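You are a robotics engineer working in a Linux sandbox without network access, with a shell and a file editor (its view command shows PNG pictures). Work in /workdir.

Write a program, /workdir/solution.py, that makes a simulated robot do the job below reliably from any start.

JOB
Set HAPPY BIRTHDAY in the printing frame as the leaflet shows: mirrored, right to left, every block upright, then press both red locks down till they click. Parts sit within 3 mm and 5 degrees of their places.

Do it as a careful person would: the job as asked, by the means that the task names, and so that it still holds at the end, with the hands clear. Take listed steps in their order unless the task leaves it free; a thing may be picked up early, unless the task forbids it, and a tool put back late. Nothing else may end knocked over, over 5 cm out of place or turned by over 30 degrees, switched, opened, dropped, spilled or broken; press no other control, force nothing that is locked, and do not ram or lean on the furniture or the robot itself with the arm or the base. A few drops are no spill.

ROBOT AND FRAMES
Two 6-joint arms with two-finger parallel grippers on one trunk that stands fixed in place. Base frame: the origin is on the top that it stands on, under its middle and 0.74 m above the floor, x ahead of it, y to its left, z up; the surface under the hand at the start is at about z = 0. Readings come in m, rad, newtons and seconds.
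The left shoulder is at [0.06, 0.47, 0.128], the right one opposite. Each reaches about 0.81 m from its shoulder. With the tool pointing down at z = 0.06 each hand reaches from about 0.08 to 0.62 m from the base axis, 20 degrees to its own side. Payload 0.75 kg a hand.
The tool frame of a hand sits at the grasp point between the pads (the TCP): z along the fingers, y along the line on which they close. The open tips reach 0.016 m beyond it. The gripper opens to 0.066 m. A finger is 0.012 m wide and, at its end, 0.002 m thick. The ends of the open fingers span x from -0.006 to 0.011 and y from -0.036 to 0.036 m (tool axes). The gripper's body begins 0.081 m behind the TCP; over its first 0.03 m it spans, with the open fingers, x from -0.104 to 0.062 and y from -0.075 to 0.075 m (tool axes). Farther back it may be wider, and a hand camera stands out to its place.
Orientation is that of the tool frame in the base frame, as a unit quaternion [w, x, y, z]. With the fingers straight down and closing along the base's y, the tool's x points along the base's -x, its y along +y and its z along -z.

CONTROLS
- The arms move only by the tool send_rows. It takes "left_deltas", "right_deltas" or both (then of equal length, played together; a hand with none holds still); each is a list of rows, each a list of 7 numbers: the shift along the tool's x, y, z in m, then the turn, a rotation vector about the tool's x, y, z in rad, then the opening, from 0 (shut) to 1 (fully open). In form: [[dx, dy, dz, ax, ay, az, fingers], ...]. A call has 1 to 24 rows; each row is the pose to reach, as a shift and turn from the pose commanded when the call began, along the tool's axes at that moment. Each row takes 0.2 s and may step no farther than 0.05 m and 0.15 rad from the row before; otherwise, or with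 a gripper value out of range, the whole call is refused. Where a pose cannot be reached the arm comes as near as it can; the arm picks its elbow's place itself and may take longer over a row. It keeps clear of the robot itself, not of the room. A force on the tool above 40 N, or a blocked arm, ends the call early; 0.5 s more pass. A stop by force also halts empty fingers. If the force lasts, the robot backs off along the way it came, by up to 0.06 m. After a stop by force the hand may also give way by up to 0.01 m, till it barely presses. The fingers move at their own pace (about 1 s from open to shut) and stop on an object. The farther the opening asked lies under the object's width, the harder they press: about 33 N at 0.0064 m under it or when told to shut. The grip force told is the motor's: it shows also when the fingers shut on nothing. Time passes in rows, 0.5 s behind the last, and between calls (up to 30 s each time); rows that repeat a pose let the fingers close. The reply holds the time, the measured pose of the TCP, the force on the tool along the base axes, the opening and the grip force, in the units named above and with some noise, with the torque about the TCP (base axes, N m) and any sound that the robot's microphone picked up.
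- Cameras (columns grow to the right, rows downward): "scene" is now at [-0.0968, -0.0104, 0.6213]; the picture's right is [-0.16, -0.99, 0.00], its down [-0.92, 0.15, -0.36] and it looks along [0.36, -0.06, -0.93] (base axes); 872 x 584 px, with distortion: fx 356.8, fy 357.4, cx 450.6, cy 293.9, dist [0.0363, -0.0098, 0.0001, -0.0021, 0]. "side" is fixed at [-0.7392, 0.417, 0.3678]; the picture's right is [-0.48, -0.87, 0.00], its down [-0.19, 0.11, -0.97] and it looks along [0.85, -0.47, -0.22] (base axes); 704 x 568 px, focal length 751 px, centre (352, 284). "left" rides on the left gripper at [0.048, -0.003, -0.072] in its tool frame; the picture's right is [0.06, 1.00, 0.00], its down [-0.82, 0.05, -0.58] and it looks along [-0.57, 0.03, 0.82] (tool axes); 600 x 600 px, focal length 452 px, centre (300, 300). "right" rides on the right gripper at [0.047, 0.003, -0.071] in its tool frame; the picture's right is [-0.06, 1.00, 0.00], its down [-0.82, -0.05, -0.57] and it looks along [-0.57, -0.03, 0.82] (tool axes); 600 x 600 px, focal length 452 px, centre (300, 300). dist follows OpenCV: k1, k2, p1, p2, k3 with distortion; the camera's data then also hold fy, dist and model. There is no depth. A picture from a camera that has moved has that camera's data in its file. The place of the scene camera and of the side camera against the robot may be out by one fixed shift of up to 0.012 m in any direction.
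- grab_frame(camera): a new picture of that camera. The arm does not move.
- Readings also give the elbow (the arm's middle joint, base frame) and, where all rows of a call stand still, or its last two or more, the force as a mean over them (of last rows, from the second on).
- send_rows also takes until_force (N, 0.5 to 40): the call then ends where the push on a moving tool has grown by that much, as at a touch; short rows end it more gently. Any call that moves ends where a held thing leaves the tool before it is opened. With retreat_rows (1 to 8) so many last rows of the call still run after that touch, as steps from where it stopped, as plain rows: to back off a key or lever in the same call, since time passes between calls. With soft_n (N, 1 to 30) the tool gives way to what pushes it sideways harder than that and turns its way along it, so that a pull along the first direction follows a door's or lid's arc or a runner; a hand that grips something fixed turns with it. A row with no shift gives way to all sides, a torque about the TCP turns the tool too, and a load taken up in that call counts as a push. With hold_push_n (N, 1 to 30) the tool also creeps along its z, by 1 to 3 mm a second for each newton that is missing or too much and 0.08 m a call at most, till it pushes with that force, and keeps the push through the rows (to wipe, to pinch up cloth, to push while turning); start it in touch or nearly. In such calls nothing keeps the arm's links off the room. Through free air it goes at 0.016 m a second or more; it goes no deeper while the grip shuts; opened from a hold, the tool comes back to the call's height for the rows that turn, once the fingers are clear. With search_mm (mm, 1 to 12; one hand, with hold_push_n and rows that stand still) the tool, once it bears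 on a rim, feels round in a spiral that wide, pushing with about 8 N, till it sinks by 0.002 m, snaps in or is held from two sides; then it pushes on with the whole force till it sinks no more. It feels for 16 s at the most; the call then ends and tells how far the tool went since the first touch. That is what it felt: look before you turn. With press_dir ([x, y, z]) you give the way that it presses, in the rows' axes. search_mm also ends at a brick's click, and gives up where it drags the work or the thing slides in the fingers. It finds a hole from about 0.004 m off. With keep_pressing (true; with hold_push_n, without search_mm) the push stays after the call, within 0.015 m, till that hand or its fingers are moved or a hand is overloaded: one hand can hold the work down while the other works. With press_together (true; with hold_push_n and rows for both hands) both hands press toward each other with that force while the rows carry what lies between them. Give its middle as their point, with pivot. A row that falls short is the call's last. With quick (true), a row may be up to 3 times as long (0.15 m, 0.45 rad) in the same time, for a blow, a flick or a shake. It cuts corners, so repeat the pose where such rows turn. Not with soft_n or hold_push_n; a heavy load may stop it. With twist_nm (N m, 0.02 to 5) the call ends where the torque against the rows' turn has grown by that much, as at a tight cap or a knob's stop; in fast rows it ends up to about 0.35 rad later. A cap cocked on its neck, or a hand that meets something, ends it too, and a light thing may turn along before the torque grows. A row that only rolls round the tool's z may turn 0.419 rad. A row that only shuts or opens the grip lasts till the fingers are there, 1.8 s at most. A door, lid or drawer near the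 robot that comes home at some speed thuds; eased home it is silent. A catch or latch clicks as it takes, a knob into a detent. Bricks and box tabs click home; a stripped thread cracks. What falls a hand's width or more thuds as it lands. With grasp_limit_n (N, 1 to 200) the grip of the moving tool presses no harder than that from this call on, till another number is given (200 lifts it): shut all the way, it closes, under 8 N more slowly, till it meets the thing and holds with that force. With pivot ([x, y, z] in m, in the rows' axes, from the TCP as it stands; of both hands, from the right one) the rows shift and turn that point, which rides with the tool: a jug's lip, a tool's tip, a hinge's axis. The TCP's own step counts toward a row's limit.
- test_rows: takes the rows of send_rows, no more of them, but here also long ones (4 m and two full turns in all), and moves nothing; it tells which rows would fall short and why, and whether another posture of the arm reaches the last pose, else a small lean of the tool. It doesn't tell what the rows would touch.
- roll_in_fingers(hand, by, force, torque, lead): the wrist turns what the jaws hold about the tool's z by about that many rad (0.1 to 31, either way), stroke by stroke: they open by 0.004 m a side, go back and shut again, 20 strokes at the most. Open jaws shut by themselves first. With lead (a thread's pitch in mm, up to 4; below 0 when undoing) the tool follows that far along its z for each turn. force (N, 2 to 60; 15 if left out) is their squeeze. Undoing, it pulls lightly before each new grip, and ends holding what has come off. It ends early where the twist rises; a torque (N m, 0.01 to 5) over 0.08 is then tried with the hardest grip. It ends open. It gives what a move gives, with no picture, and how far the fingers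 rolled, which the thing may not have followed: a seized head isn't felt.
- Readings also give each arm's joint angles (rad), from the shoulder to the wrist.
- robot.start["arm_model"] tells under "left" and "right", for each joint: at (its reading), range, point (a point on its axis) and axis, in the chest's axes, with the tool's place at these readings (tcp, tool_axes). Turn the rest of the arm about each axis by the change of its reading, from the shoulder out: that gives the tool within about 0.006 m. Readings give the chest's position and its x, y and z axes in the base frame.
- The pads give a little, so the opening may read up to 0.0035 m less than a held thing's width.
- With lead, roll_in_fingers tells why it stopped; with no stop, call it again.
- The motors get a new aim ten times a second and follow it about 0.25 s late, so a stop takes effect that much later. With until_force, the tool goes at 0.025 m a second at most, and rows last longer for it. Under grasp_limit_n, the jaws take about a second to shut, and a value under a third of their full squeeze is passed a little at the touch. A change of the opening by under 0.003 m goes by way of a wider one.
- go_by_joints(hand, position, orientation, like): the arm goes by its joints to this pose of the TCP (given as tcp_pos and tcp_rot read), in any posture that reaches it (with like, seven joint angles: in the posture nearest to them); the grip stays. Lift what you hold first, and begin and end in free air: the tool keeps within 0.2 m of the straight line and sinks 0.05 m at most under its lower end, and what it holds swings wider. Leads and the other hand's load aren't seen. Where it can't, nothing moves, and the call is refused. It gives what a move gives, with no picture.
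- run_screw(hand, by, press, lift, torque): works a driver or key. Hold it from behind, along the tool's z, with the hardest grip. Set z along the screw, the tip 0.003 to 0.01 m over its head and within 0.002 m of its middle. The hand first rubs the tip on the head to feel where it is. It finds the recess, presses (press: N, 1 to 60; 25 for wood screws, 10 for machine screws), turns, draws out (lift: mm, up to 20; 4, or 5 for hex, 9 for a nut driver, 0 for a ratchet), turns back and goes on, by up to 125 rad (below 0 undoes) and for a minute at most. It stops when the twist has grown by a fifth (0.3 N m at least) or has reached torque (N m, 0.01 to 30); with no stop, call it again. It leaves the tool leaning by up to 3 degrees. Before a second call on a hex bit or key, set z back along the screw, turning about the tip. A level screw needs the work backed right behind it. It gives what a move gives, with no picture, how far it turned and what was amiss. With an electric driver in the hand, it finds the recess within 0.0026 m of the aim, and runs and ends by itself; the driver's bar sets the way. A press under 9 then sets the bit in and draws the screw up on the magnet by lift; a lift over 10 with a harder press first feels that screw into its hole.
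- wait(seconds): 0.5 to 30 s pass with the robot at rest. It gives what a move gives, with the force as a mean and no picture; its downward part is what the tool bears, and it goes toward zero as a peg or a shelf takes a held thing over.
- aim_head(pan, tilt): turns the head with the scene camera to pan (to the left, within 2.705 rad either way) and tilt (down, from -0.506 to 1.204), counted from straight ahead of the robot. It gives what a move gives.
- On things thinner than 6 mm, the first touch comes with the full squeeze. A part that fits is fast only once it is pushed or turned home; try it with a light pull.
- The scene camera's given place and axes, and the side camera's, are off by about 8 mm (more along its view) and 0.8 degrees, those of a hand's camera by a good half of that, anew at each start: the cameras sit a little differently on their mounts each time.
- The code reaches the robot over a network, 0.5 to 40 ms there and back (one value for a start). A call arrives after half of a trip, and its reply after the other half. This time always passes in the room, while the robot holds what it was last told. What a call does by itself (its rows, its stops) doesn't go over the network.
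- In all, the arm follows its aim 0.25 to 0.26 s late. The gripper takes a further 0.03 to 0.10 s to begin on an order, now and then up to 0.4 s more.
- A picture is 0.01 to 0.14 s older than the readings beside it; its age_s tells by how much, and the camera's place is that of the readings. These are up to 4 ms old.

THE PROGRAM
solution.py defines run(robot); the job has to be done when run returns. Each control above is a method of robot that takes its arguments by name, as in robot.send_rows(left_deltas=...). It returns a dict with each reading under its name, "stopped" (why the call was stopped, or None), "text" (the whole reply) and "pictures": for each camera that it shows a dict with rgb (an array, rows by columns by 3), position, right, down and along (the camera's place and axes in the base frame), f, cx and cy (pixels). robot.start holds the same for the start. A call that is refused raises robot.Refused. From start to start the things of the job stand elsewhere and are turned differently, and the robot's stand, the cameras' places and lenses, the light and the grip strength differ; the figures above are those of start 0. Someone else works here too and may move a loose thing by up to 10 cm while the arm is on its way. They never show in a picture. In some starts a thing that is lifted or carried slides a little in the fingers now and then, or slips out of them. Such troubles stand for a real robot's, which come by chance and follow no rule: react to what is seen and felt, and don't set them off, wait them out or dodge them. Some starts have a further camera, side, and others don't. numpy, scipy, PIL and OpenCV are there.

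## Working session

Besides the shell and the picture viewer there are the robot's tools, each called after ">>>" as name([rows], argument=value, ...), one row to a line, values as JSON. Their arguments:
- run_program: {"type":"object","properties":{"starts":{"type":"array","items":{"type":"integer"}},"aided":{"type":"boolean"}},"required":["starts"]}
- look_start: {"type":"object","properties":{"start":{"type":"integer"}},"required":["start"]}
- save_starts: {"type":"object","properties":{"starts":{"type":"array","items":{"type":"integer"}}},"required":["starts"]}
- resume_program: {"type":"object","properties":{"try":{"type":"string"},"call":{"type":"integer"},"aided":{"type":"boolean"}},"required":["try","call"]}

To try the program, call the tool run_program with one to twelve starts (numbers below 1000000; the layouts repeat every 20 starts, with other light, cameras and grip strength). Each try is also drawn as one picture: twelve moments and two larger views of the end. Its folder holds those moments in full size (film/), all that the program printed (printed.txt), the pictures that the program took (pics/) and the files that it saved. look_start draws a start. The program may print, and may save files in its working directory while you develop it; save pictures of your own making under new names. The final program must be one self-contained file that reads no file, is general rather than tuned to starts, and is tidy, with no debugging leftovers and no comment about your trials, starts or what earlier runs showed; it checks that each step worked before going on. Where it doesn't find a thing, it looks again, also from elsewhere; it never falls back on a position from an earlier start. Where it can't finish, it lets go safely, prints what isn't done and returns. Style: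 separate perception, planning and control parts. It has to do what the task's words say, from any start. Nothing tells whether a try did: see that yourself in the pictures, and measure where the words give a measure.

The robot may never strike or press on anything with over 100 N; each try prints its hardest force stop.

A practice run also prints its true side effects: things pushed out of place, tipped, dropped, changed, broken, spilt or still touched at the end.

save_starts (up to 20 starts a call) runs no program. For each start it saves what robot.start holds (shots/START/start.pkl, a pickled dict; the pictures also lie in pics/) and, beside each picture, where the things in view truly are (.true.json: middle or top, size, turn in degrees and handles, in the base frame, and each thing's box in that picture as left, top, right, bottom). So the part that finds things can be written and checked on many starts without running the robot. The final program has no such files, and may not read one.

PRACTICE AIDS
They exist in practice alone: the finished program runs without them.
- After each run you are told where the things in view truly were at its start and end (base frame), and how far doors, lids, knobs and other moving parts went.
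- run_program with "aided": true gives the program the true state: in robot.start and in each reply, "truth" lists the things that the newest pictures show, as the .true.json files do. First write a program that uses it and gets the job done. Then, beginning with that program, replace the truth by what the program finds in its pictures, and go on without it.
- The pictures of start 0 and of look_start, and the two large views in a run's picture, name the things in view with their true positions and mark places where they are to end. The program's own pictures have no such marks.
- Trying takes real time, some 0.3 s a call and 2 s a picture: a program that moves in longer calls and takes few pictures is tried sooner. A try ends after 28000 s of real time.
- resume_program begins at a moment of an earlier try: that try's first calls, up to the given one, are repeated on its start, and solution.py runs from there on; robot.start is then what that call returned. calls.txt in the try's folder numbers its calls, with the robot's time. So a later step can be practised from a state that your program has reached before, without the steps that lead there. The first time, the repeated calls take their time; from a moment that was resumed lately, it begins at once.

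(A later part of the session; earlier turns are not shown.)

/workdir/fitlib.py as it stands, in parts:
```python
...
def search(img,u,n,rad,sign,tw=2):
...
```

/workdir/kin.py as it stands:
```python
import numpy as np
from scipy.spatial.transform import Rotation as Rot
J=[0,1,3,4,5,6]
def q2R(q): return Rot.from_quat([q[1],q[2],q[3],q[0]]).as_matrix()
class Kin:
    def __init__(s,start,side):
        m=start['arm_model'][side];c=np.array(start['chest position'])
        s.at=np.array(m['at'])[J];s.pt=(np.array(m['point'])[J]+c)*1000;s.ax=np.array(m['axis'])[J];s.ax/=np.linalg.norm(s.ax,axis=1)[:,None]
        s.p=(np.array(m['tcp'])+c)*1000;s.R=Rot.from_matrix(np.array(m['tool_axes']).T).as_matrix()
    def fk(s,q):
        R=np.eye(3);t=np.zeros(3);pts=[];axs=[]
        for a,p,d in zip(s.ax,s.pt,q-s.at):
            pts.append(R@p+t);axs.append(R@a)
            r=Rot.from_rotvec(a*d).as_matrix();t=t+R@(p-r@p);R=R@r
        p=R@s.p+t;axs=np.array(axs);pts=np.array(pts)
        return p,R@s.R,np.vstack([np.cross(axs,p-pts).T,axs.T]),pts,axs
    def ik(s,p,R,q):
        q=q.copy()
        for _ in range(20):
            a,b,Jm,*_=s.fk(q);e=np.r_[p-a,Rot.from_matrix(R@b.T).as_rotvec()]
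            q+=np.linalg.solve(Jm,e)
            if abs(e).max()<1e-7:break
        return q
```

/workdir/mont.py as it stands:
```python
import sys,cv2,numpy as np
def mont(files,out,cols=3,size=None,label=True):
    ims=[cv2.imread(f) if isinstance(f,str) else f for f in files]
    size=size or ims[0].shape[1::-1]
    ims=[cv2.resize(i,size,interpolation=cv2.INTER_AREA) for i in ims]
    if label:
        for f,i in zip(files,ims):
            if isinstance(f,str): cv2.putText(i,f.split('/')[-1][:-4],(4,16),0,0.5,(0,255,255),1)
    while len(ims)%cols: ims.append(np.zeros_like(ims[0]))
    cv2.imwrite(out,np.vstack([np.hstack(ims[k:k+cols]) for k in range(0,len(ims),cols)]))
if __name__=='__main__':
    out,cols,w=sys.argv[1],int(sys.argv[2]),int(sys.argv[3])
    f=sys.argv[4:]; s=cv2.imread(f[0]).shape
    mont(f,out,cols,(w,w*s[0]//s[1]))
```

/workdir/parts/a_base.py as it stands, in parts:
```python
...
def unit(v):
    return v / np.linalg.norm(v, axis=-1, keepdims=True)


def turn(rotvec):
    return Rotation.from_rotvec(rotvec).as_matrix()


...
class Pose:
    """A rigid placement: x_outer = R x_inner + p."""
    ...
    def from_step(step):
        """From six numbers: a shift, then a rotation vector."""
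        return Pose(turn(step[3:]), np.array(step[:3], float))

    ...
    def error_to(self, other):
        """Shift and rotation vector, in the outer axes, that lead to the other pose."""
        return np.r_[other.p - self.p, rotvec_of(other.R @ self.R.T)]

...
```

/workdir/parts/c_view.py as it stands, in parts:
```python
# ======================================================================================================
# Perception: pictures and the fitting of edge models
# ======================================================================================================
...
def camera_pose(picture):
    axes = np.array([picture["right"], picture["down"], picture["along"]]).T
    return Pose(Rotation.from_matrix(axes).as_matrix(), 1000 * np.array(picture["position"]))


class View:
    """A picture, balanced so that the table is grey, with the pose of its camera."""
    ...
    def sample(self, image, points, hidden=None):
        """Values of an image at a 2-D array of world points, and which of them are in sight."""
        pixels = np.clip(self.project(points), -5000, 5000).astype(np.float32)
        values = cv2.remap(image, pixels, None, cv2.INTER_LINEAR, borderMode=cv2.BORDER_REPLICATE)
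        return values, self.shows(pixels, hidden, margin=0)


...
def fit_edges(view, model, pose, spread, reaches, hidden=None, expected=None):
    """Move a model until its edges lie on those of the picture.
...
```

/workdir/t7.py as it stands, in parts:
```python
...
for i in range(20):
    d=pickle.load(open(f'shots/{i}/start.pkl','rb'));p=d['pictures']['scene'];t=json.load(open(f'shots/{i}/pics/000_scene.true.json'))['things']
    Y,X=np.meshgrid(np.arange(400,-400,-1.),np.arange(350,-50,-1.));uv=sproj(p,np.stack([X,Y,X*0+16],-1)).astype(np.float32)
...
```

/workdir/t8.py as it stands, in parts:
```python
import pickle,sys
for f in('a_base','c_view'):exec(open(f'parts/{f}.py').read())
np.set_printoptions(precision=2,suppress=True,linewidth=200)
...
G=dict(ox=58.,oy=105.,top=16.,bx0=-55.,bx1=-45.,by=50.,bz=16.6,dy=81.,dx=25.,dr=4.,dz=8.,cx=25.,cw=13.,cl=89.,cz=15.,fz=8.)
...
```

View /workdir/v/a.png

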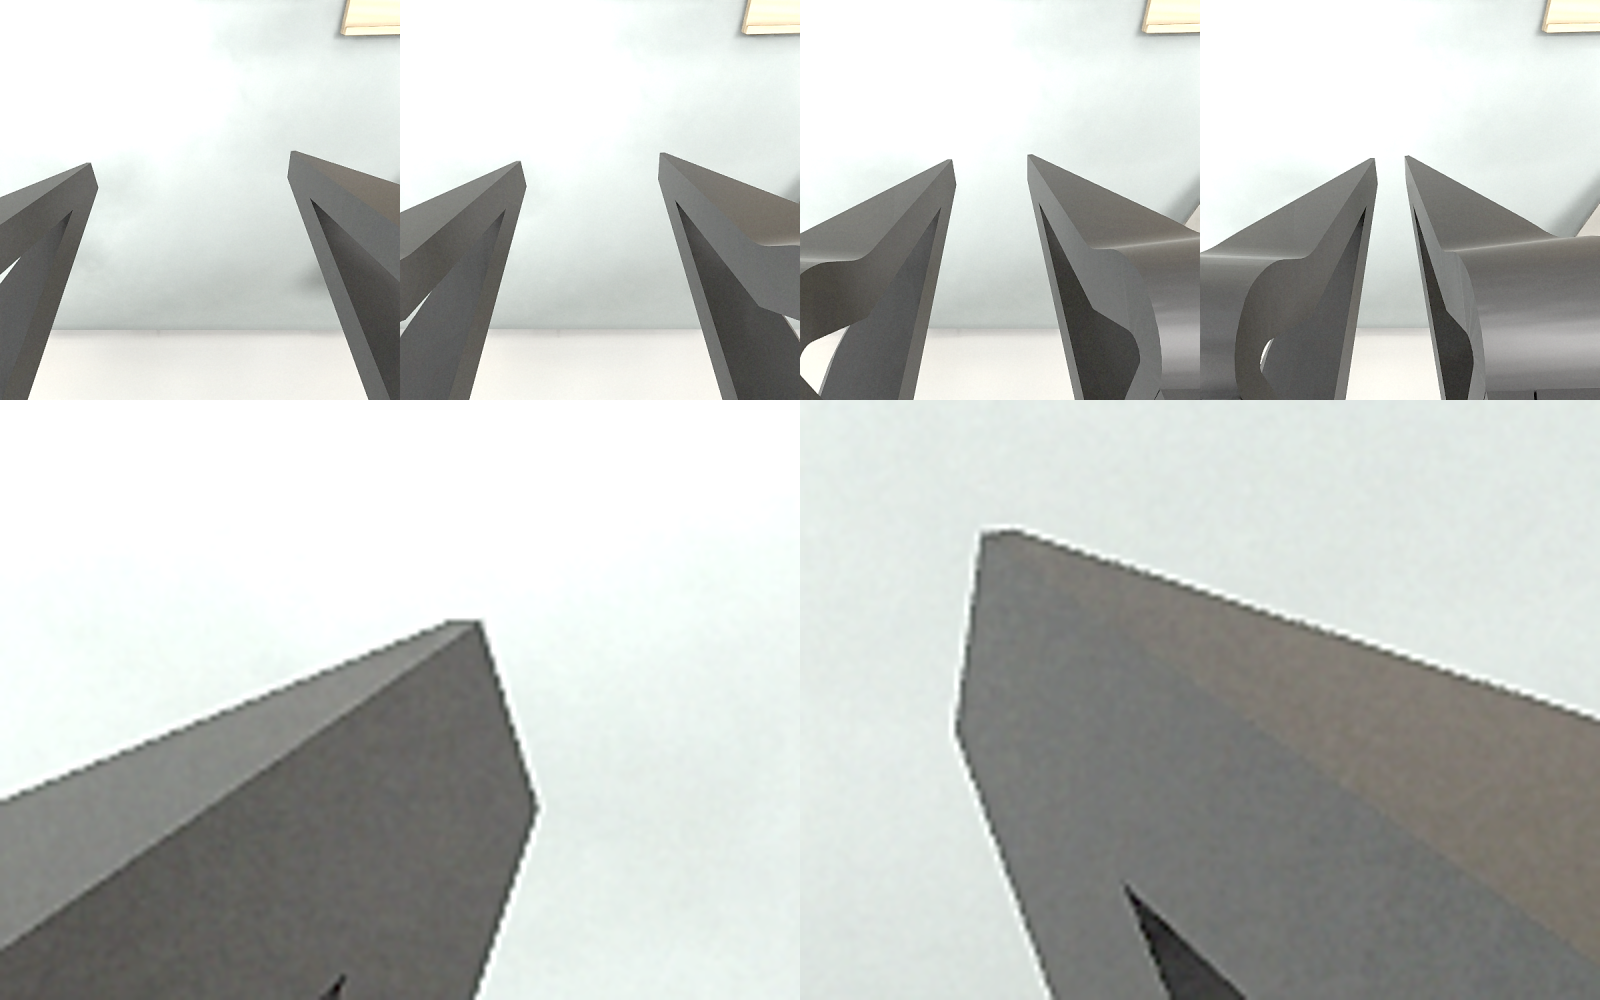

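```bash
cd /workdir; cat > t11.py <<'EOF'
import pickle
for f in('a_base','c_view'):exec(open(f'parts/{f}.py').read())
np.set_printoptions(precision=2,suppress=True,linewidth=200)
def mount(s): return Pose(Rotation.from_euler('ZYZ',[180-3.43*s,35.08,-90],degrees=True).as_matrix(),vec(47.5,-3*s,-71.2))
data=[]
for i in range(20):
    d=pickle.load(open(f'shots/{i}/start.pkl','rb'))
    for side,s in(('left',1),('right',-1)):
        if side=='left' and i in(2,6,14,19):continue
        data.append(((i,s),66.,d['pictures'][side]))
for i in(0,3):
    for e in pickle.load(open(f'runs/003_start{i}/log.pkl','rb')):
        if e['kind']=='pic' and e['tag']=='fing' and e['g']<1:data.append(((i,1 if e['side']=='left' else -1),66*e['g'],e['pic']))
def lines(pic):
    v=View(pic);g=cv2.GaussianBlur(pic['rgb'].astype(np.float32).mean(2),(0,0),1);bg=np.percentile(g[150:320,100:500],75);fg=np.percentile(g,8)
    out=[]
    for th in(.45,):
      m=(g<fg+(bg-fg)*th).astype(np.uint8);m[:150]=0;m=cv2.morphologyEx(m,cv2.MORPH_OPEN,np.ones((3,3)))
      cs=sorted(cv2.findContours(m,cv2.RETR_EXTERNAL,cv2.CHAIN_APPROX_NONE)[0],key=cv2.contourArea)[-2:];cs.sort(key=lambda c:c[:,0,0].mean())
      for c,sg in zip(cs,(-1,1)):
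        c=c[:,0].astype(float);A=c[np.argmin(c[:,1]+sg*.6*c[:,0])];near=c[(c[:,1]>A[1]+15)&(c[:,1]<A[1]+60)]
        d1=c[(abs(c[:,1]-A[1]-150)<1)];D=d1[np.argmin(sg*d1[:,0])];n=unit(D-A);n=vec(n[1],-n[0])*-sg*np.sign(n[1]);near=near[abs((near-A)@n)<30];B=near[np.argmax((near-A)@n)]
        e1=c[(abs(c[:,0]-A[0]-sg*90)<1)];E=e1[np.argmin(e1[:,1])];A1=A+[sg*6,0]
        L=[]
        for a,b in((E,A1),(A,B),(B,D)):
            t=unit(b-a);nn=vec(t[1],-t[0])*(1 if sg<0 else -1);ps=a+np.linspace(.15,.85,14)[:,None]*(b-a)
            import fitlib
            off,st=fitlib.search(pic['rgb'].astype(np.float32).mean(2),ps,nn+0*ps,4,np.ones(14));L.append(ps+off[:,None]*nn)
        out.append(L)
    return out
obs=[];keys=[]
for k,w,pic in data:
    try:L=lines(pic)
    except Exception as ex:print(k,w,ex);continue
    if k not in keys:keys.append(k)
    obs.append((keys.index(k),k[1],w,L))
X0=vec(10,10,-5, 5.5,1.5,16, 5.5,0,16, -5.5,0,16, -10,0,-20)
def res(x,o):
    P=x[:15].reshape(5,3);j,s,w,L=o;d=x[15+6*j:21+6*j];cam=Pose(turn(d[3:])@mount(s).R,mount(s).p+d[:3]).inv;r=[]
    for sg,Ls in zip((-1,1),L):
        Q=(P+[0,w/2,0])*[1,sg,1];c=cam(Q);u=451.5*c[:,:2]/c[:,2:]+299.5
        for (a,b),pts in zip(((0,1),(2,3),(3,4)),Ls):
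            t=unit(u[b]-u[a]);r.append((pts-u[a])@vec(t[1],-t[0]))
    return np.concatenate(r)
sig=np.r_[[20,20,.01, .01,3,.01,.01,1,.01,5,1,5,20,3,.01],np.tile([2,2,2,.005,.005,.005],len(keys))]
x0=np.r_[X0,np.zeros(6*len(keys))]
from scipy.sparse import lil_matrix
def allres(x):
    P=x[:15].reshape(5,3)
    return np.r_[np.concatenate([res(x,o) for o in obs])/.6,(x-x0)/sig]
x0[0:3]=[12,14,-10];sig[3]=sig[6]=5;sig[5]=sig[8]=5
S=lil_matrix((84*len(obs)+len(x0),len(x0)));S[:,:15]=1
for i,o in enumerate(obs):S[84*i:84*i+84,15+6*o[0]:21+6*o[0]]=1
for i in range(len(x0)):S[84*len(obs)+i,i]=1
def tie(x):
    x=x.copy();x[3]=x[6];x[5]=x[8];return x
x=x0
for loss in('soft_l1','cauchy'):
    x=least_squares(lambda x:allres(tie(x)),x,x_scale=np.minimum(sig,2),jac_sparsity=S,loss=loss,max_nfev=60,tr_options=dict(atol=1e-12,btol=1e-12,maxiter=2000)).x;x=tie(x)
print(x[:15].reshape(5,3));D=x[15:].reshape(-1,6)*[1,1,1,1/DEG,1/DEG,1/DEG]
print('rms',np.array([np.median(abs(res(x,o))) for o in obs]))
for s in(1,-1):
    m=np.array([k[1]==s for k in keys]);print(s,D[m].mean(0),D[m].std(0),abs(D[m]).max(0))
for k in((0,1),(0,-1),(3,1),(3,-1)):print(k,D[keys.index(k)])
EOF
time python3 t11.py
```

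```text
(5, 1) 66.0 attempt to get argmin of an empty sequence
[[ 1789.22   791.78   -10.3 ]
 [-1185.37    -0.12   742.16]
 [-1185.37  -929.34   742.16]
 [ 1698.3    188.35 -2109.35]
 [  810.57  2569.07   -20.  ]]
rms [113.86  53.83  12.12  29.63  11.89  32.45  32.51  29.4   70.87  12.34  11.27  12.46  23.42  10.81  12.48  12.33  12.19  11.41 265.3   17.28  11.04  12.17  12.16  11.59  21.7   12.3   12.36  29.04
  12.53 268.05  12.25  90.69  15.55  10.53  12.47  74.65  39.54  24.68  30.42  17.88  29.16  36.37  39.81  50.35  21.47  34.24  50.77]
1 [  7.6    4.17 -20.47   0.95  11.34   2.08] [39.24 89.18 48.07  6.77 42.73  7.72] [150.72 275.16 179.43  22.17 171.07  30.95]
-1 [-118.5   -39.69   30.36   26.41   26.39   24.87] [375.99 191.66 241.47 120.79  89.55 121.33] [1689.99  636.41 1052.93  551.99  402.71  543.63]
(0, 1) [ 150.72 -275.16    0.19  -22.17  171.07   -0.04]
(0, -1) [48.81 80.72 -1.07 -5.79 -0.56  0.08]
(3, 1) [ -0.6   89.67 -11.45  11.01  -3.11  -0.03]
(3, -1) [  53.43   77.78 -149.02    4.1     4.94    0.02]
real	0m15.907s
user	0m15.829s
sys	0m0.234s
```

```bash
cd /workdir; python3 - <<'EOF'
s=open('t11.py').read()
a,b=s.split('X0=vec')
exec(a)
from mont import mont
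ims=[]
for k,w,pic in data[:4]+data[-4:]:
    im=pic['rgb'][...,::-1].copy()
    for L in lines(pic):
        for pts,c in zip(L,((0,0,255),(0,255,0),(255,0,0))):
            for p in pts:cv2.circle(im,tuple(np.round(p).astype(int)),2,c,-1)
    ims.append(im[150:450])
mont(ims,'v/a.png',3,(500,250))
EOF
```

```text
(5, 1) 66.0 attempt to get argmin of an empty sequence
```

View /workdir/v/a.png

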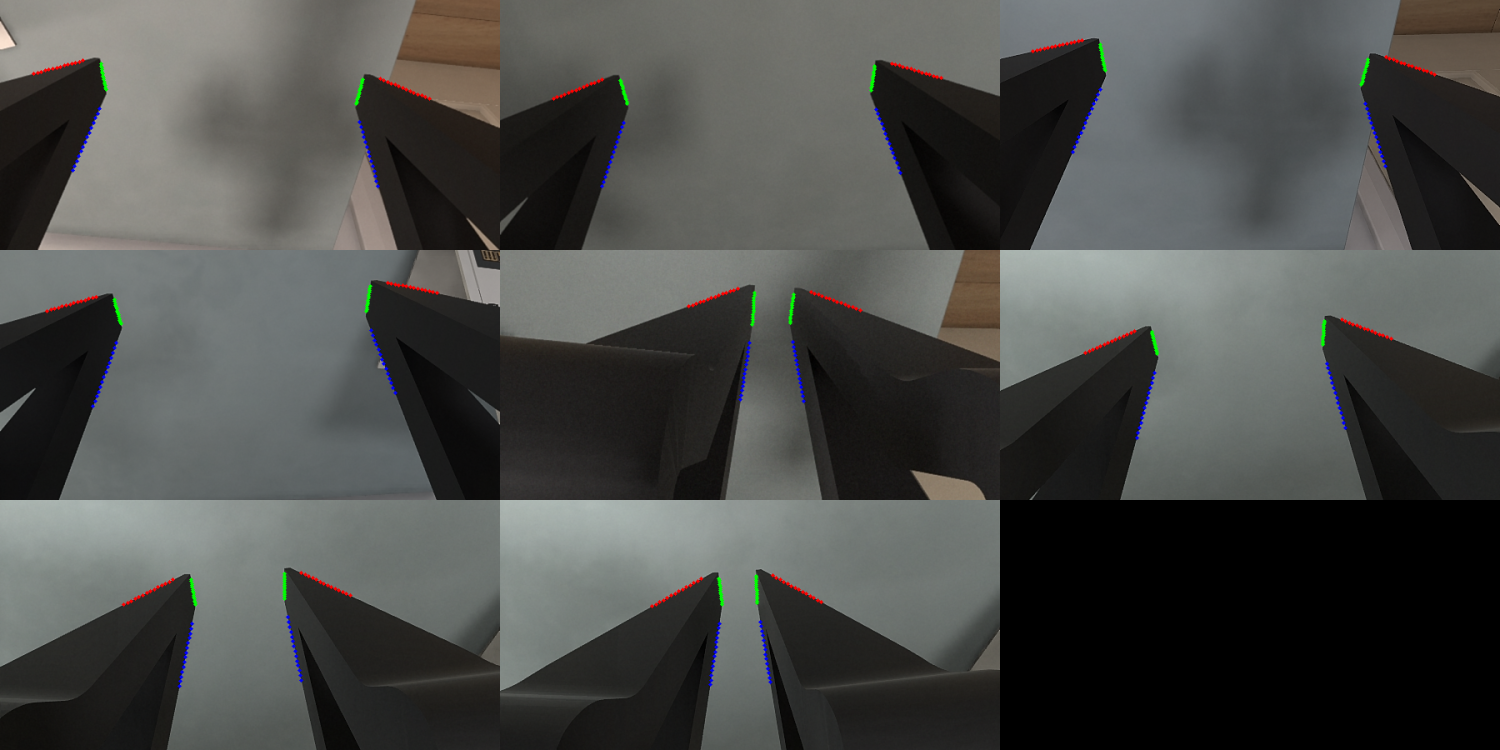

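```bash
cd /workdir; python3 - <<'EOF'
s=open('t11.py').read()
a=s.index('for loss in');b=s.index('print(x[:15]')
s=s[:a]+'''
for sc in (30,15,8,4,2,1,1,.6,.6,.6):
    H=np.diag(sig**-2.);g=(x-x0)/sig**2
    for o in obs:
        r=res(tie(x),o);idx=list(range(15))+list(range(15+6*o[0],21+6*o[0]));Jm=[]
        for i in idx:
            y=x.copy();y[i]+=1e-5;Jm.append((res(tie(y),o)-r)/1e-5)
        Jm=np.array(Jm);w=1/(1+(r/sc)**2)**2/sc**2;H[np.ix_(idx,idx)]+=(Jm*w)@Jm.T;g[idx]+=(Jm*w)@r
    x=x-np.linalg.solve(H,g)
x=tie(x)
'''+s[b:]
open('t11.py','w').write(s)
EOF
python3 t11.py
```

```text
(5, 1) 66.0 attempt to get argmin of an empty sequence
[[ 12.94  13.69 -10.  ]
 [  7.56   1.73  17.13]
 [  7.56  -0.01  17.13]
 [ -2.29  -0.11  16.99]
 [-15.7    3.61 -20.  ]]
rms [ 0.16  0.19  0.07  0.06  0.07  0.2   0.31  0.07  0.09  0.05  0.12  0.08  0.05  0.05  0.07  0.13 51.34  0.07  0.1   0.07  0.06  0.24 23.55  0.05  0.07  0.07  0.1   0.06  0.07  0.41  0.04  0.11  0.66
  0.07  0.06  0.27  0.17  0.22  0.25  0.18  0.23  0.26  0.17  0.19  0.19  0.21  0.15]
1 [-1.82 -1.06 -0.74 -0.14 -0.02 -0.07] [3.03 3.05 3.69 0.21 0.18 0.3 ] [6.67 5.34 8.14 0.48 0.41 0.66]
-1 [1.33 1.13 0.53 0.12 0.01 0.03] [2.85 2.68 3.47 0.2  0.13 0.21] [ 7.73  5.35 10.2   0.56  0.3   0.37]
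(0, 1) [ 2.18  4.21  2.93  0.    0.09 -0.35]
(0, -1) [ 3.53  1.36  0.91  0.25 -0.02  0.22]
(3, 1) [-5.09 -5.05 -1.44  0.18  0.41  0.05]
(3, -1) [ 5.11  3.2  -1.14 -0.07  0.09  0.16]
```

```bash
cd /workdir; cat > t12.py <<'EOF'
from t8 import *
from kin import Kin,J
G.update(bx0=-54.2,bx1=-45,by=50.2,bz=16.45,dy=80.85,dx=25,dz=7.35,dr=3.92,cw=12.85,cl=88.8,cz=15.5,fz=7.5)
def mount(s): return Pose(Rotation.from_euler('ZYZ',[180-3.43*s,35.08,-90],degrees=True).as_matrix(),vec(47.5,-3*s,-71.2))
MD={('003_start0','left'):[2.18,4.21,2.93,0,.09,-.35],('003_start0','right'):[3.53,1.36,.91,.25,-.02,.22],('003_start3','left'):[-5.09,-5.05,-1.44,.18,.41,.05],('003_start3','right'):[5.11,3.2,-1.14,-.07,.09,.16]}
out=pickle.load(open('frameviews3.pkl','rb'));FR={'003_start0':(161,1,-1),'003_start3':(156,1,-7)}
blocks=[]
for (run,side),md in MD.items():
    L=pickle.load(open(f'runs/{run}/log.pkl','rb'));K=Kin(L[0]['r'],side);s=1 if side=='left' else -1;M0=mount(s);md=np.array(md)
    M=Pose(turn(md[3:]*DEG)@M0.R,M0.p+md[:3]-[0,0,.7]);os_=[o for o in out if (o['run'],o['side'])==(run,side)]
    def qof(e):
        T=camera_pose(e['pic'])@M0.inv;return K.ik(T.p,T.R,np.array(e['r'][side+'_joint angles'])[J])
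    for o in os_:
        v=View(o['e']['pic'],white=o['wh']);v.hidden=o['mask'];f=fit_edges(v,fmodel,o['pose'],[3,3,3,.02,.02,.02],(3,2))
        o['cam']=f.pose.inv@v.pose;o['q']=qof(o['e']);o['W']=np.linalg.cholesky(np.linalg.inv(np.linalg.inv(f.information+np.eye(6)*1e-3)+np.diag([.1]*3+[.0007]*3)**2)).T;o['f']=f
    def cam(x,q):
        p,R,*_=K.fk(q+x[:6]);return Pose(R,p)@Pose.from_step(x[9:15])@M
    fx,fy,fa=FR[run]
    def rs(x,o):return (o['cam']@cam(x,o['q']).inv@Pose.at(fx+x[6],fy+x[7],0,fa*DEG+x[8])).step
    sig=np.r_[[.03]*6,.4,.4,.3*DEG,[.7]*3,[.002]*3]
    x=least_squares(lambda x:np.r_[np.concatenate([o['W']@rs(x,o) for o in os_]),x/sig],np.zeros(15),x_scale=sig).x
    E=np.array([(cam(x,o['q'])@M.inv).error_to(Pose.at(fx+x[6],fy+x[7],0,fa*DEG+x[8])@o['cam']@M.inv)*[1,1,1,1/DEG,1/DEG,1/DEG] for o in os_])
    print(run,side,'dq',x[:6]/DEG,'fr',x[6:8],x[8]/DEG,'mnt',x[9:12],x[12:]/DEG,'\n   rms',np.sqrt((E**2).mean(0)),'max',abs(E).max(0))
    for e in L[1:]:
        if e['kind']=='pic' and e['side']==side and not e['tag'].startswith(('frame','fing')):
            blocks.append(dict(run=run,side=side,tag=e['tag'],pic=e['pic'],cam=cam(x,qof(e)),wh=os_[0]['wh'],mask=os_[0]['mask'],p=e['p'],truth=L[0]['r']['truth']))
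pickle.dump(blocks,open('blockviews.pkl','wb'))
from mont import mont
ims=[]
for b in blocks:
    if b['run']!='003_start3' or b['tag']=='tray':continue
    s=1 if b['side']=='left' else -1;c=b['p'][:2]*1000-[5*s,2*s]
    t=min([t for t in b['truth'] if 'block' in t['name']],key=lambda t:np.linalg.norm(np.array(t['centre'][:2])*1000-c))
    if np.linalg.norm(np.array(t['centre'][:2])*1000-c)<5:P=Pose.at(*(np.array(t['centre'][:2])*1000),31,(t['yaw']+90)*DEG)
    else:P=Pose.at(c[0]+(5 if s>0 else 0),c[1]-(5 if s>0 else 0),31,0)
    v=View(b['pic'],b['cam'],b['wh']);Y,X=np.meshgrid(np.arange(22,-22,-1/7),np.arange(19,-19,-1/7))
    im=v.sample(v.rgb,P(np.stack([X,Y,0*X],-1)))[0][...,::-1];im=np.clip(im*1.2,0,255).astype(np.uint8).copy();cv2.drawMarker(im,(154,133),(0,0,255),0,20);ims.append(im)
mont(ims,'v/a.png',5)
EOF
python3 t12.py
```

```text
003_start0 left dq [-0.67 -0.41  0.1   1.73  0.37  1.18] fr [ 0.16 -0.77] 0.011805352535214293 mnt [ 1.   -0.23  0.17] [ 0.12 -0.1  -0.01] 
   rms [0.14 0.16 0.11 0.04 0.06 0.02] max [0.37 0.29 0.33 0.1  0.17 0.08]
003_start0 right dq [-0.04  0.05  0.11 -0.64  0.45  1.41] fr [-0.15 -0.25] -0.44737410820823453 mnt [ 1.02 -0.08 -0.01] [ 0.15 -0.15  0.01] 
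   rms [0.19 0.15 0.15 0.04 0.08 0.03] max [0.6  0.39 0.41 0.07 0.15 0.07]
003_start3 left dq [-0.74 -0.12  0.06  2.03  0.15 -3.88] fr [ 0.01 -0.13] 0.07872768485560254 mnt [ 0.98 -0.11  0.11] [0.05 0.1  0.02] 
   rms [0.23 0.29 0.31 0.08 0.08 0.05] max [0.47 0.8  1.07 0.18 0.18 0.17]
003_start3 right dq [ 0.93  0.18 -0.15 -0.98 -1.47 -1.83] fr [0.27 0.62] 0.647968672764003 mnt [0.88 0.04 0.92] [ 0.07 -0.13 -0.01] 
   rms [0.31 0.26 0.28 0.13 0.09 0.06] max [0.77 0.56 0.84 0.36 0.26 0.23]
```

View /workdir/v/a.png

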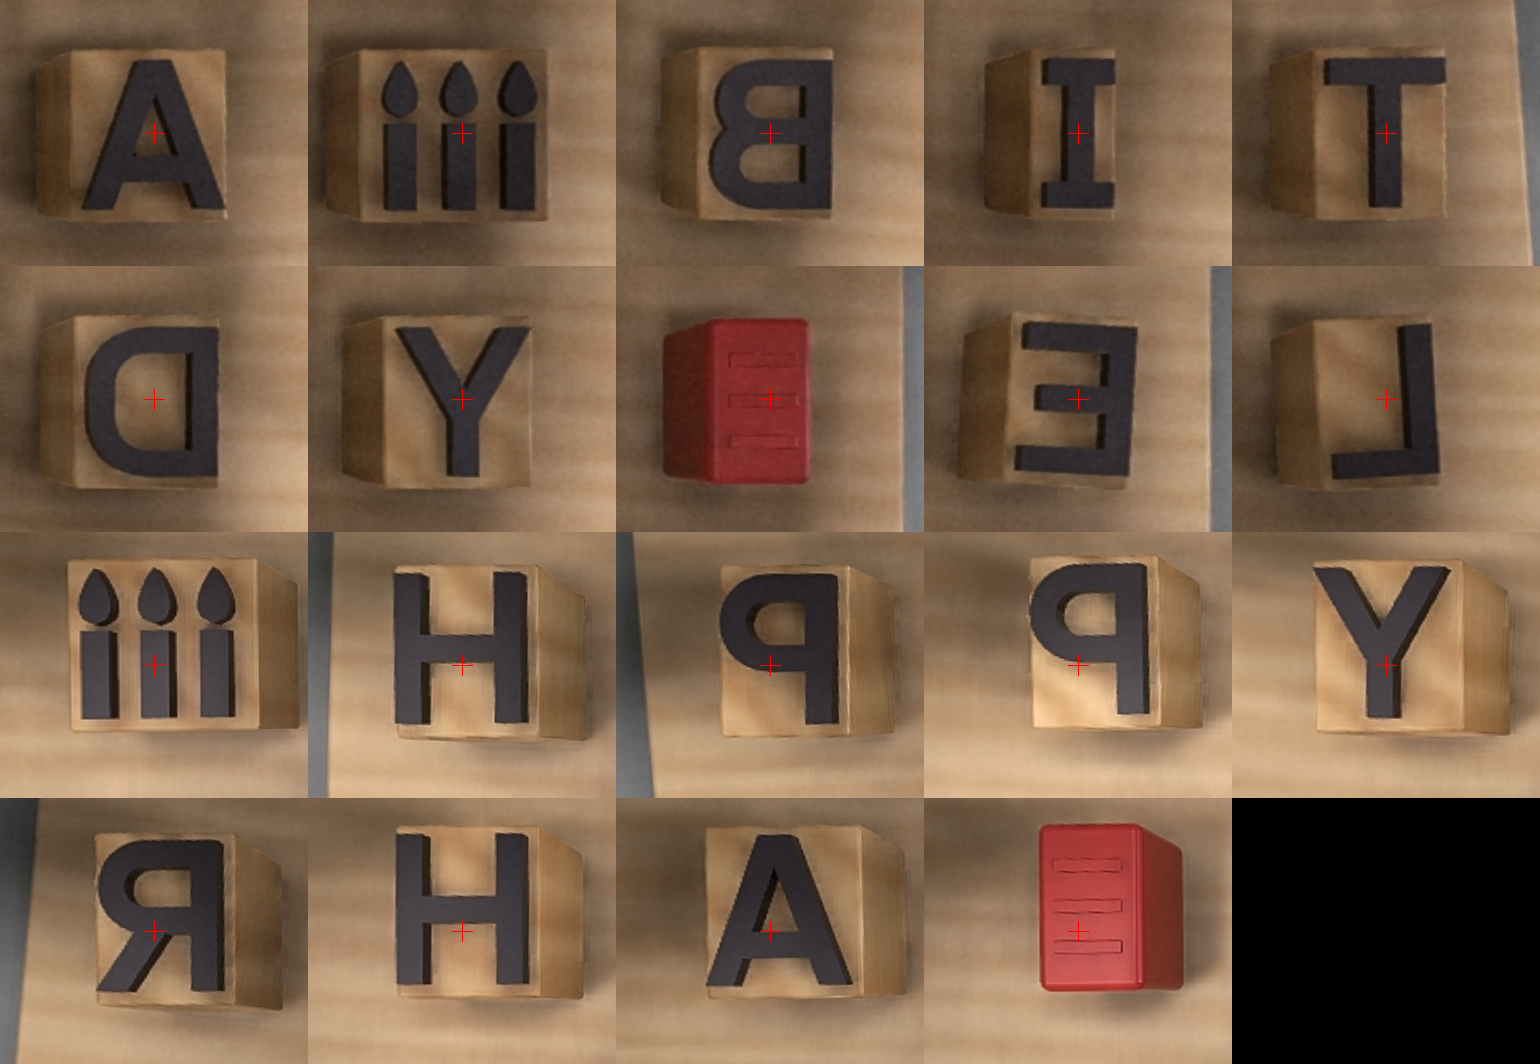

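```bash
cd /workdir; cat > t13.py <<'EOF'
from t8 import *
from mont import mont
B=pickle.load(open('blockviews.pkl','rb'));S=20;res={}
for b in B:
    if b['tag'] in('tray','lock'):continue
    name='*' if 'candle' in b['tag'] else b['tag'].split()[1].upper()
    s=1 if b['side']=='left' else -1;c=b['p'][:2]*1000-[5*s,2*s]
    t=min([t for t in b['truth'] if 'block' in t['name']],key=lambda t:np.linalg.norm(np.array(t['centre'][:2])*1000-c))
    if name not in'EL':P=Pose.at(*(np.array(t['centre'][:2])*1000),31,(t['yaw']+90)*DEG)
    elif b['run']=='003_start3':P=Pose.at(c[0]+5,c[1]-5,31,-3.2*DEG if name=='E' else 3.3*DEG)
    else:continue
    v=View(b['pic'],b['cam'],b['wh']);Y,X=np.meshgrid(np.arange(17,-17,-1/S),np.arange(15,-15,-1/S))
    rgb=v.sample(v.rgb,P(np.stack([X,Y,0*X],-1)))[0];r=rgb[...,0]
    lo=np.percentile(r,12);hi=cv2.GaussianBlur(cv2.dilate(r,np.ones((101,101))),(0,0),15)
    m=(r<lo+.4*(hi*.9-lo)).astype(np.uint8);n,lab,st,ce=cv2.connectedComponentsWithStats(m)
    m=np.isin(lab,[k for k in range(1,n) if st[k,4]>3000 and st[k,0]>0 and st[k,1]>0 and st[k,1]+st[k,3]<len(m) and st[k,0]+st[k,2]<m.shape[1]]).astype(np.uint8)
    if not m.any():continue
    eye=P.inv(v.pose.p);d=eye[:2]/(eye[2]+3)*3*S;m2=m.copy()
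    for f in np.linspace(0,1,8):m2&=cv2.warpAffine(m,np.array([[1,0,d[1]*f],[0,1,d[0]*f]]),m.shape[::-1],flags=cv2.INTER_NEAREST)
    x,y,w,h=cv2.boundingRect(m2);k=21*S/h
    cs=cv2.findContours(m2,cv2.RETR_LIST,cv2.CHAIN_APPROX_NONE)[0]
    poly=[np.round((cv2.approxPolyDP(c,5,True)[:,0]-[x+w/2-.5,y+h/2-.5])*[1,-1]/S*k,1) for c in cs if len(c)>60]
    print(b['run'][-1],name,'w %.1f h %.1f'%(w/S*k,h/S),end=' | ')
    res.setdefault(name,[]).append((abs(h/S-21),poly))
print()
for n,l in res.items():
    print(n,[' '.join('%g,%g'%tuple(p) for p in c) for c in min(l,key=lambda x:x[0])[1]])
EOF
python3 t13.py
```

```text
0 A w 19.0 h 21.6 | 0 * w 20.7 h 21.4 | 0 B w 18.7 h 24.8 | 0 I w 15.1 h 25.6 | 0 T w 15.8 h 21.4 | 0 D w 3.1 h 2.4 | 0 Y w 17.4 h 21.4 | 0 * w 21.2 h 20.9 | 0 H w 17.8 h 21.1 | 0 P w 18.8 h 21.4 | 0 P w 15.9 h 21.1 | 0 Y w 17.8 h 21.0 | 0 R w 17.2 h 21.2 | 0 H w 18.4 h 21.3 | 0 A w 18.9 h 21.4 | 3 A w 21.0 h 23.8 | 3 * w 20.8 h 21.4 | 3 B w 18.3 h 24.9 | 3 I w 17.7 h 21.6 | 3 T w 19.2 h 21.5 | 3 D w 18.0 h 24.3 | 3 Y w 17.6 h 21.5 | 3 E w 15.1 h 21.2 | 3 L w 13.7 h 21.6 | 3 * w 21.0 h 21.1 | 3 H w 18.4 h 21.6 | 3 P w 15.4 h 21.4 | 3 P w 18.0 h 21.4 | 3 Y w 18.1 h 21.4 | 3 R w 16.5 h 21.4 | 3 H w 17.7 h 21.4 | 3 A w 21.5 h 21.6 | 
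A ['-0.5,3.5 0.9,3.3 3.3,-2.3 3.2,-3 -0.7,-3.2 -3,-2.9 -3,-1.8 -1.7,0.8 -1.2,2.8', '-2,10.4 -9.4,-10.3 -6.2,-10.2 -4.6,-7.7 -4.5,-6.7 -2,-6.4 4.6,-6.7 6.3,-10.4 9.4,-10.2 8.9,-7.6 7.6,-4.8 7.3,-3 2.2,10.1 1.6,10.5']
* ['10,1.8 6.8,1.5 6.7,-10.4 9.3,-10.5 10.1,-10 10.5,-6.6 10.2,-3.4 10.5,-2.3 10.4,1.3', '1.7,1.9 -1.8,1.5 -1.8,-10.3 1.6,-10.4 1.9,-10.1 2.3,-2 1.9,-0.7 2.2,1.1', '-6.7,2 -8.1,2.1 -10.2,1.5 -10.3,-10.3 -6.9,-10.4 -6.2,-9.5 -6.2,0.4', '8.4,10.2 7,7.6 6.5,5 7.2,3.4 8.5,2.8 10.3,4.2 10.6,6.7 9.7,8.1 9.7,8.9', '-0.1,10.3 -1.8,7 -2,4.9 -1.4,3.7 0.1,2.8 1.3,3.4 2.3,4.9 2.4,6.8', '-8.4,10.5 -9.9,7.9 -10.6,5.5 -10,3.8 -8.3,2.6 -6.7,3.8 -6.2,5.8 -6.7,8 -7.7,10']
B ['-9.3,-9.8 -7.6,-10.4 -4.8,-10.4 -2.4,-9.7 -2.2,-9.1 -6.8,-8.8 -7.8,-8.2 -8.8,-8 -9.2,-8.4 -9,-9.5', '-7.4,-3.1 -8.1,-6.5 -7.2,-7.7', '-7.5,-0.8 -7.4,-2.7', '-1.7,-1 -1.1,-0.1 0,0.4 6.1,0.3 6.3,-4.2 1,-4.3 -0.8,-4 -1.9,-2.7', '-7.5,6.5 -7.7,5.8 -7.5,1.3', '-1.3,5.9 -0.7,6.9 0.4,7.6 3.1,7.6 5.8,7.3 6.2,6.8 6.2,3.7 4.9,3.4 0.3,3.5 -0.9,4.3', '-1.7,9.6 -3.3,8 -4,5.5 -3.7,3.8 -2.9,2.2 -4.1,0.4 -4.6,-1.8 -3.8,-4.8 -2.2,-6.4 0.5,-7.4 9.1,-7.3 9.2,10.4 1.8,10.5 -0.5,10.1']
I ['-8.7,-7.3 -8.8,-7.6 -8.1,-8.1 -8.6,-8.5 -7.8,-9.5 -8,-7.7', '-3.6,4.4 -4,4.1 -3.8,3.4 -4.2,2.6 -3.3,1.5 -3.5,0.4 -3.1,0.2 -3.1,4.2 -3.4,4.4 -3.5,4.1', '-7.9,5.3 -8,3.2 -7.6,3.3', '0.8,10.5 -0.1,10 -0,6.7 2.3,6.6 2.6,6.1 2.4,-5.4 1.6,-5.6 1.4,-6.5 -0.1,-6.9 -0.2,-10.1 8.4,-10.4 8.7,-7.2 5.9,-6.5 6,6.3 8.7,6.8 8.8,10']
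T ['-7.7,10.3 -7.7,6.9 -3.3,6.9 -1.8,6.6 -1.7,-10.1 1.4,-10.5 1.6,6.5 2.3,6.9 7.7,7.1 7.8,10.3']
D ['-9,-9.5 -8.8,-10 -8,-10.1 -7.8,-10.5 -1.7,-9.8', '-1.8,6.9 1.1,7.3 5.7,7.2 5.5,-4.3 4.4,-4.6 -0.6,-4.7 -2.1,-4.1 -3.4,-2.9 -4,-1 -3.9,4 -3.3,5.6', '-4.5,8.5 -6.4,5.6 -6.7,2.7 -6.6,-2.5 -5.1,-5.4 -3.2,-6.8 -0.8,-7.8 8.6,-8 8.7,8.1 9,9.1 8.8,10.2 8.4,10.5 -0.3,10.4 -3,9.5']
Y ['-8.8,10.5 -8.1,8.5 -1.7,-2.6 -1.7,-10.4 1.4,-10.5 2.2,-7.7 1.8,-4.4 2,-2 7.9,8 8.8,10.3 5.3,10.2 2.4,5.1 1,3.7 -1.6,4.6 -1.6,5.3 -3.6,7.8 -3.6,8.8 -5,10.4']
H ['-8.6,10.4 -8.9,-10.2 -6,-10.3 -5.4,-10 -5.1,-7.6 -5.3,-2.7 -4.9,-2 -1.2,-1.7 3.3,-1.8 5.1,-2.3 5.3,-10.3 8.4,-10.4 8.4,-1.3 8.9,3.5 8.3,10.4 5.5,10.2 5.4,1.9 4.2,1.5 -3.4,1.7 -5.2,2.1 -5.3,3.4 -4.9,4.3 -5.3,5.1 -5.3,10.1 -5.7,10.4']
P ['4,6.3 4.1,0.4 -1.7,0.5 -2.8,0.9 -3.9,2.1 -4.2,4.5 -3,6.3 -1.5,6.8 1.4,6.9', '-5,9.3 -7.3,6.8 -7.8,5.3 -7.8,2.2 -6.6,-0.5 -5.2,-1.9 -3.3,-2.9 2,-2.9 4.1,-3.3 4.3,-10.4 6.9,-10.5 7.6,-10.2 7.9,-8.8 7.4,-5.9 7.4,4.1 7.9,8.8 7.4,10.2 -1,10.5 -2.8,10.2']
R ['-4.7,5.1 -3.8,6.4 -2.3,7 2.6,6.9 4.4,6.4 4.7,1.3 4.4,1 0.3,0.9 -2.8,1.5 -4.1,2.5 -4.8,4.2', '-5.5,9.3 -7.1,7.9 -7.9,6.5 -8.4,4.1 -8.2,2.8 -6.9,-0.1 -5.6,-1.3 -3.7,-2.2 -3.4,-2.6 -8.6,-10.2 -4.9,-10.2 0.5,-2.6 2.6,-2.3 4.6,-3 4.6,-10.4 7.6,-10.4 7.8,0.6 8.1,1.7 7.9,7.2 8.6,8.1 8,8.8 7.8,10.3 -1.7,10.5 -3.6,10.2']
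E ['-7.3,10.3 -7.5,9.1 -7.1,6.8 2.9,6.7 2.8,6 3.9,6 3.7,2.1 2.2,1.7 -5,1.7 -5,-1.6 4.1,-1.7 3.8,-6.5 -0.3,-7 -7.4,-7 -7.3,-10.3 7.4,-10.3 7.4,10.3']
L ['6.7,10.4 4,10.5 3.3,10 3.4,-0.2 3.1,-5.7 2,-6.6 -6.7,-6.8 -6.7,-10.2 6.7,-10.3']
```

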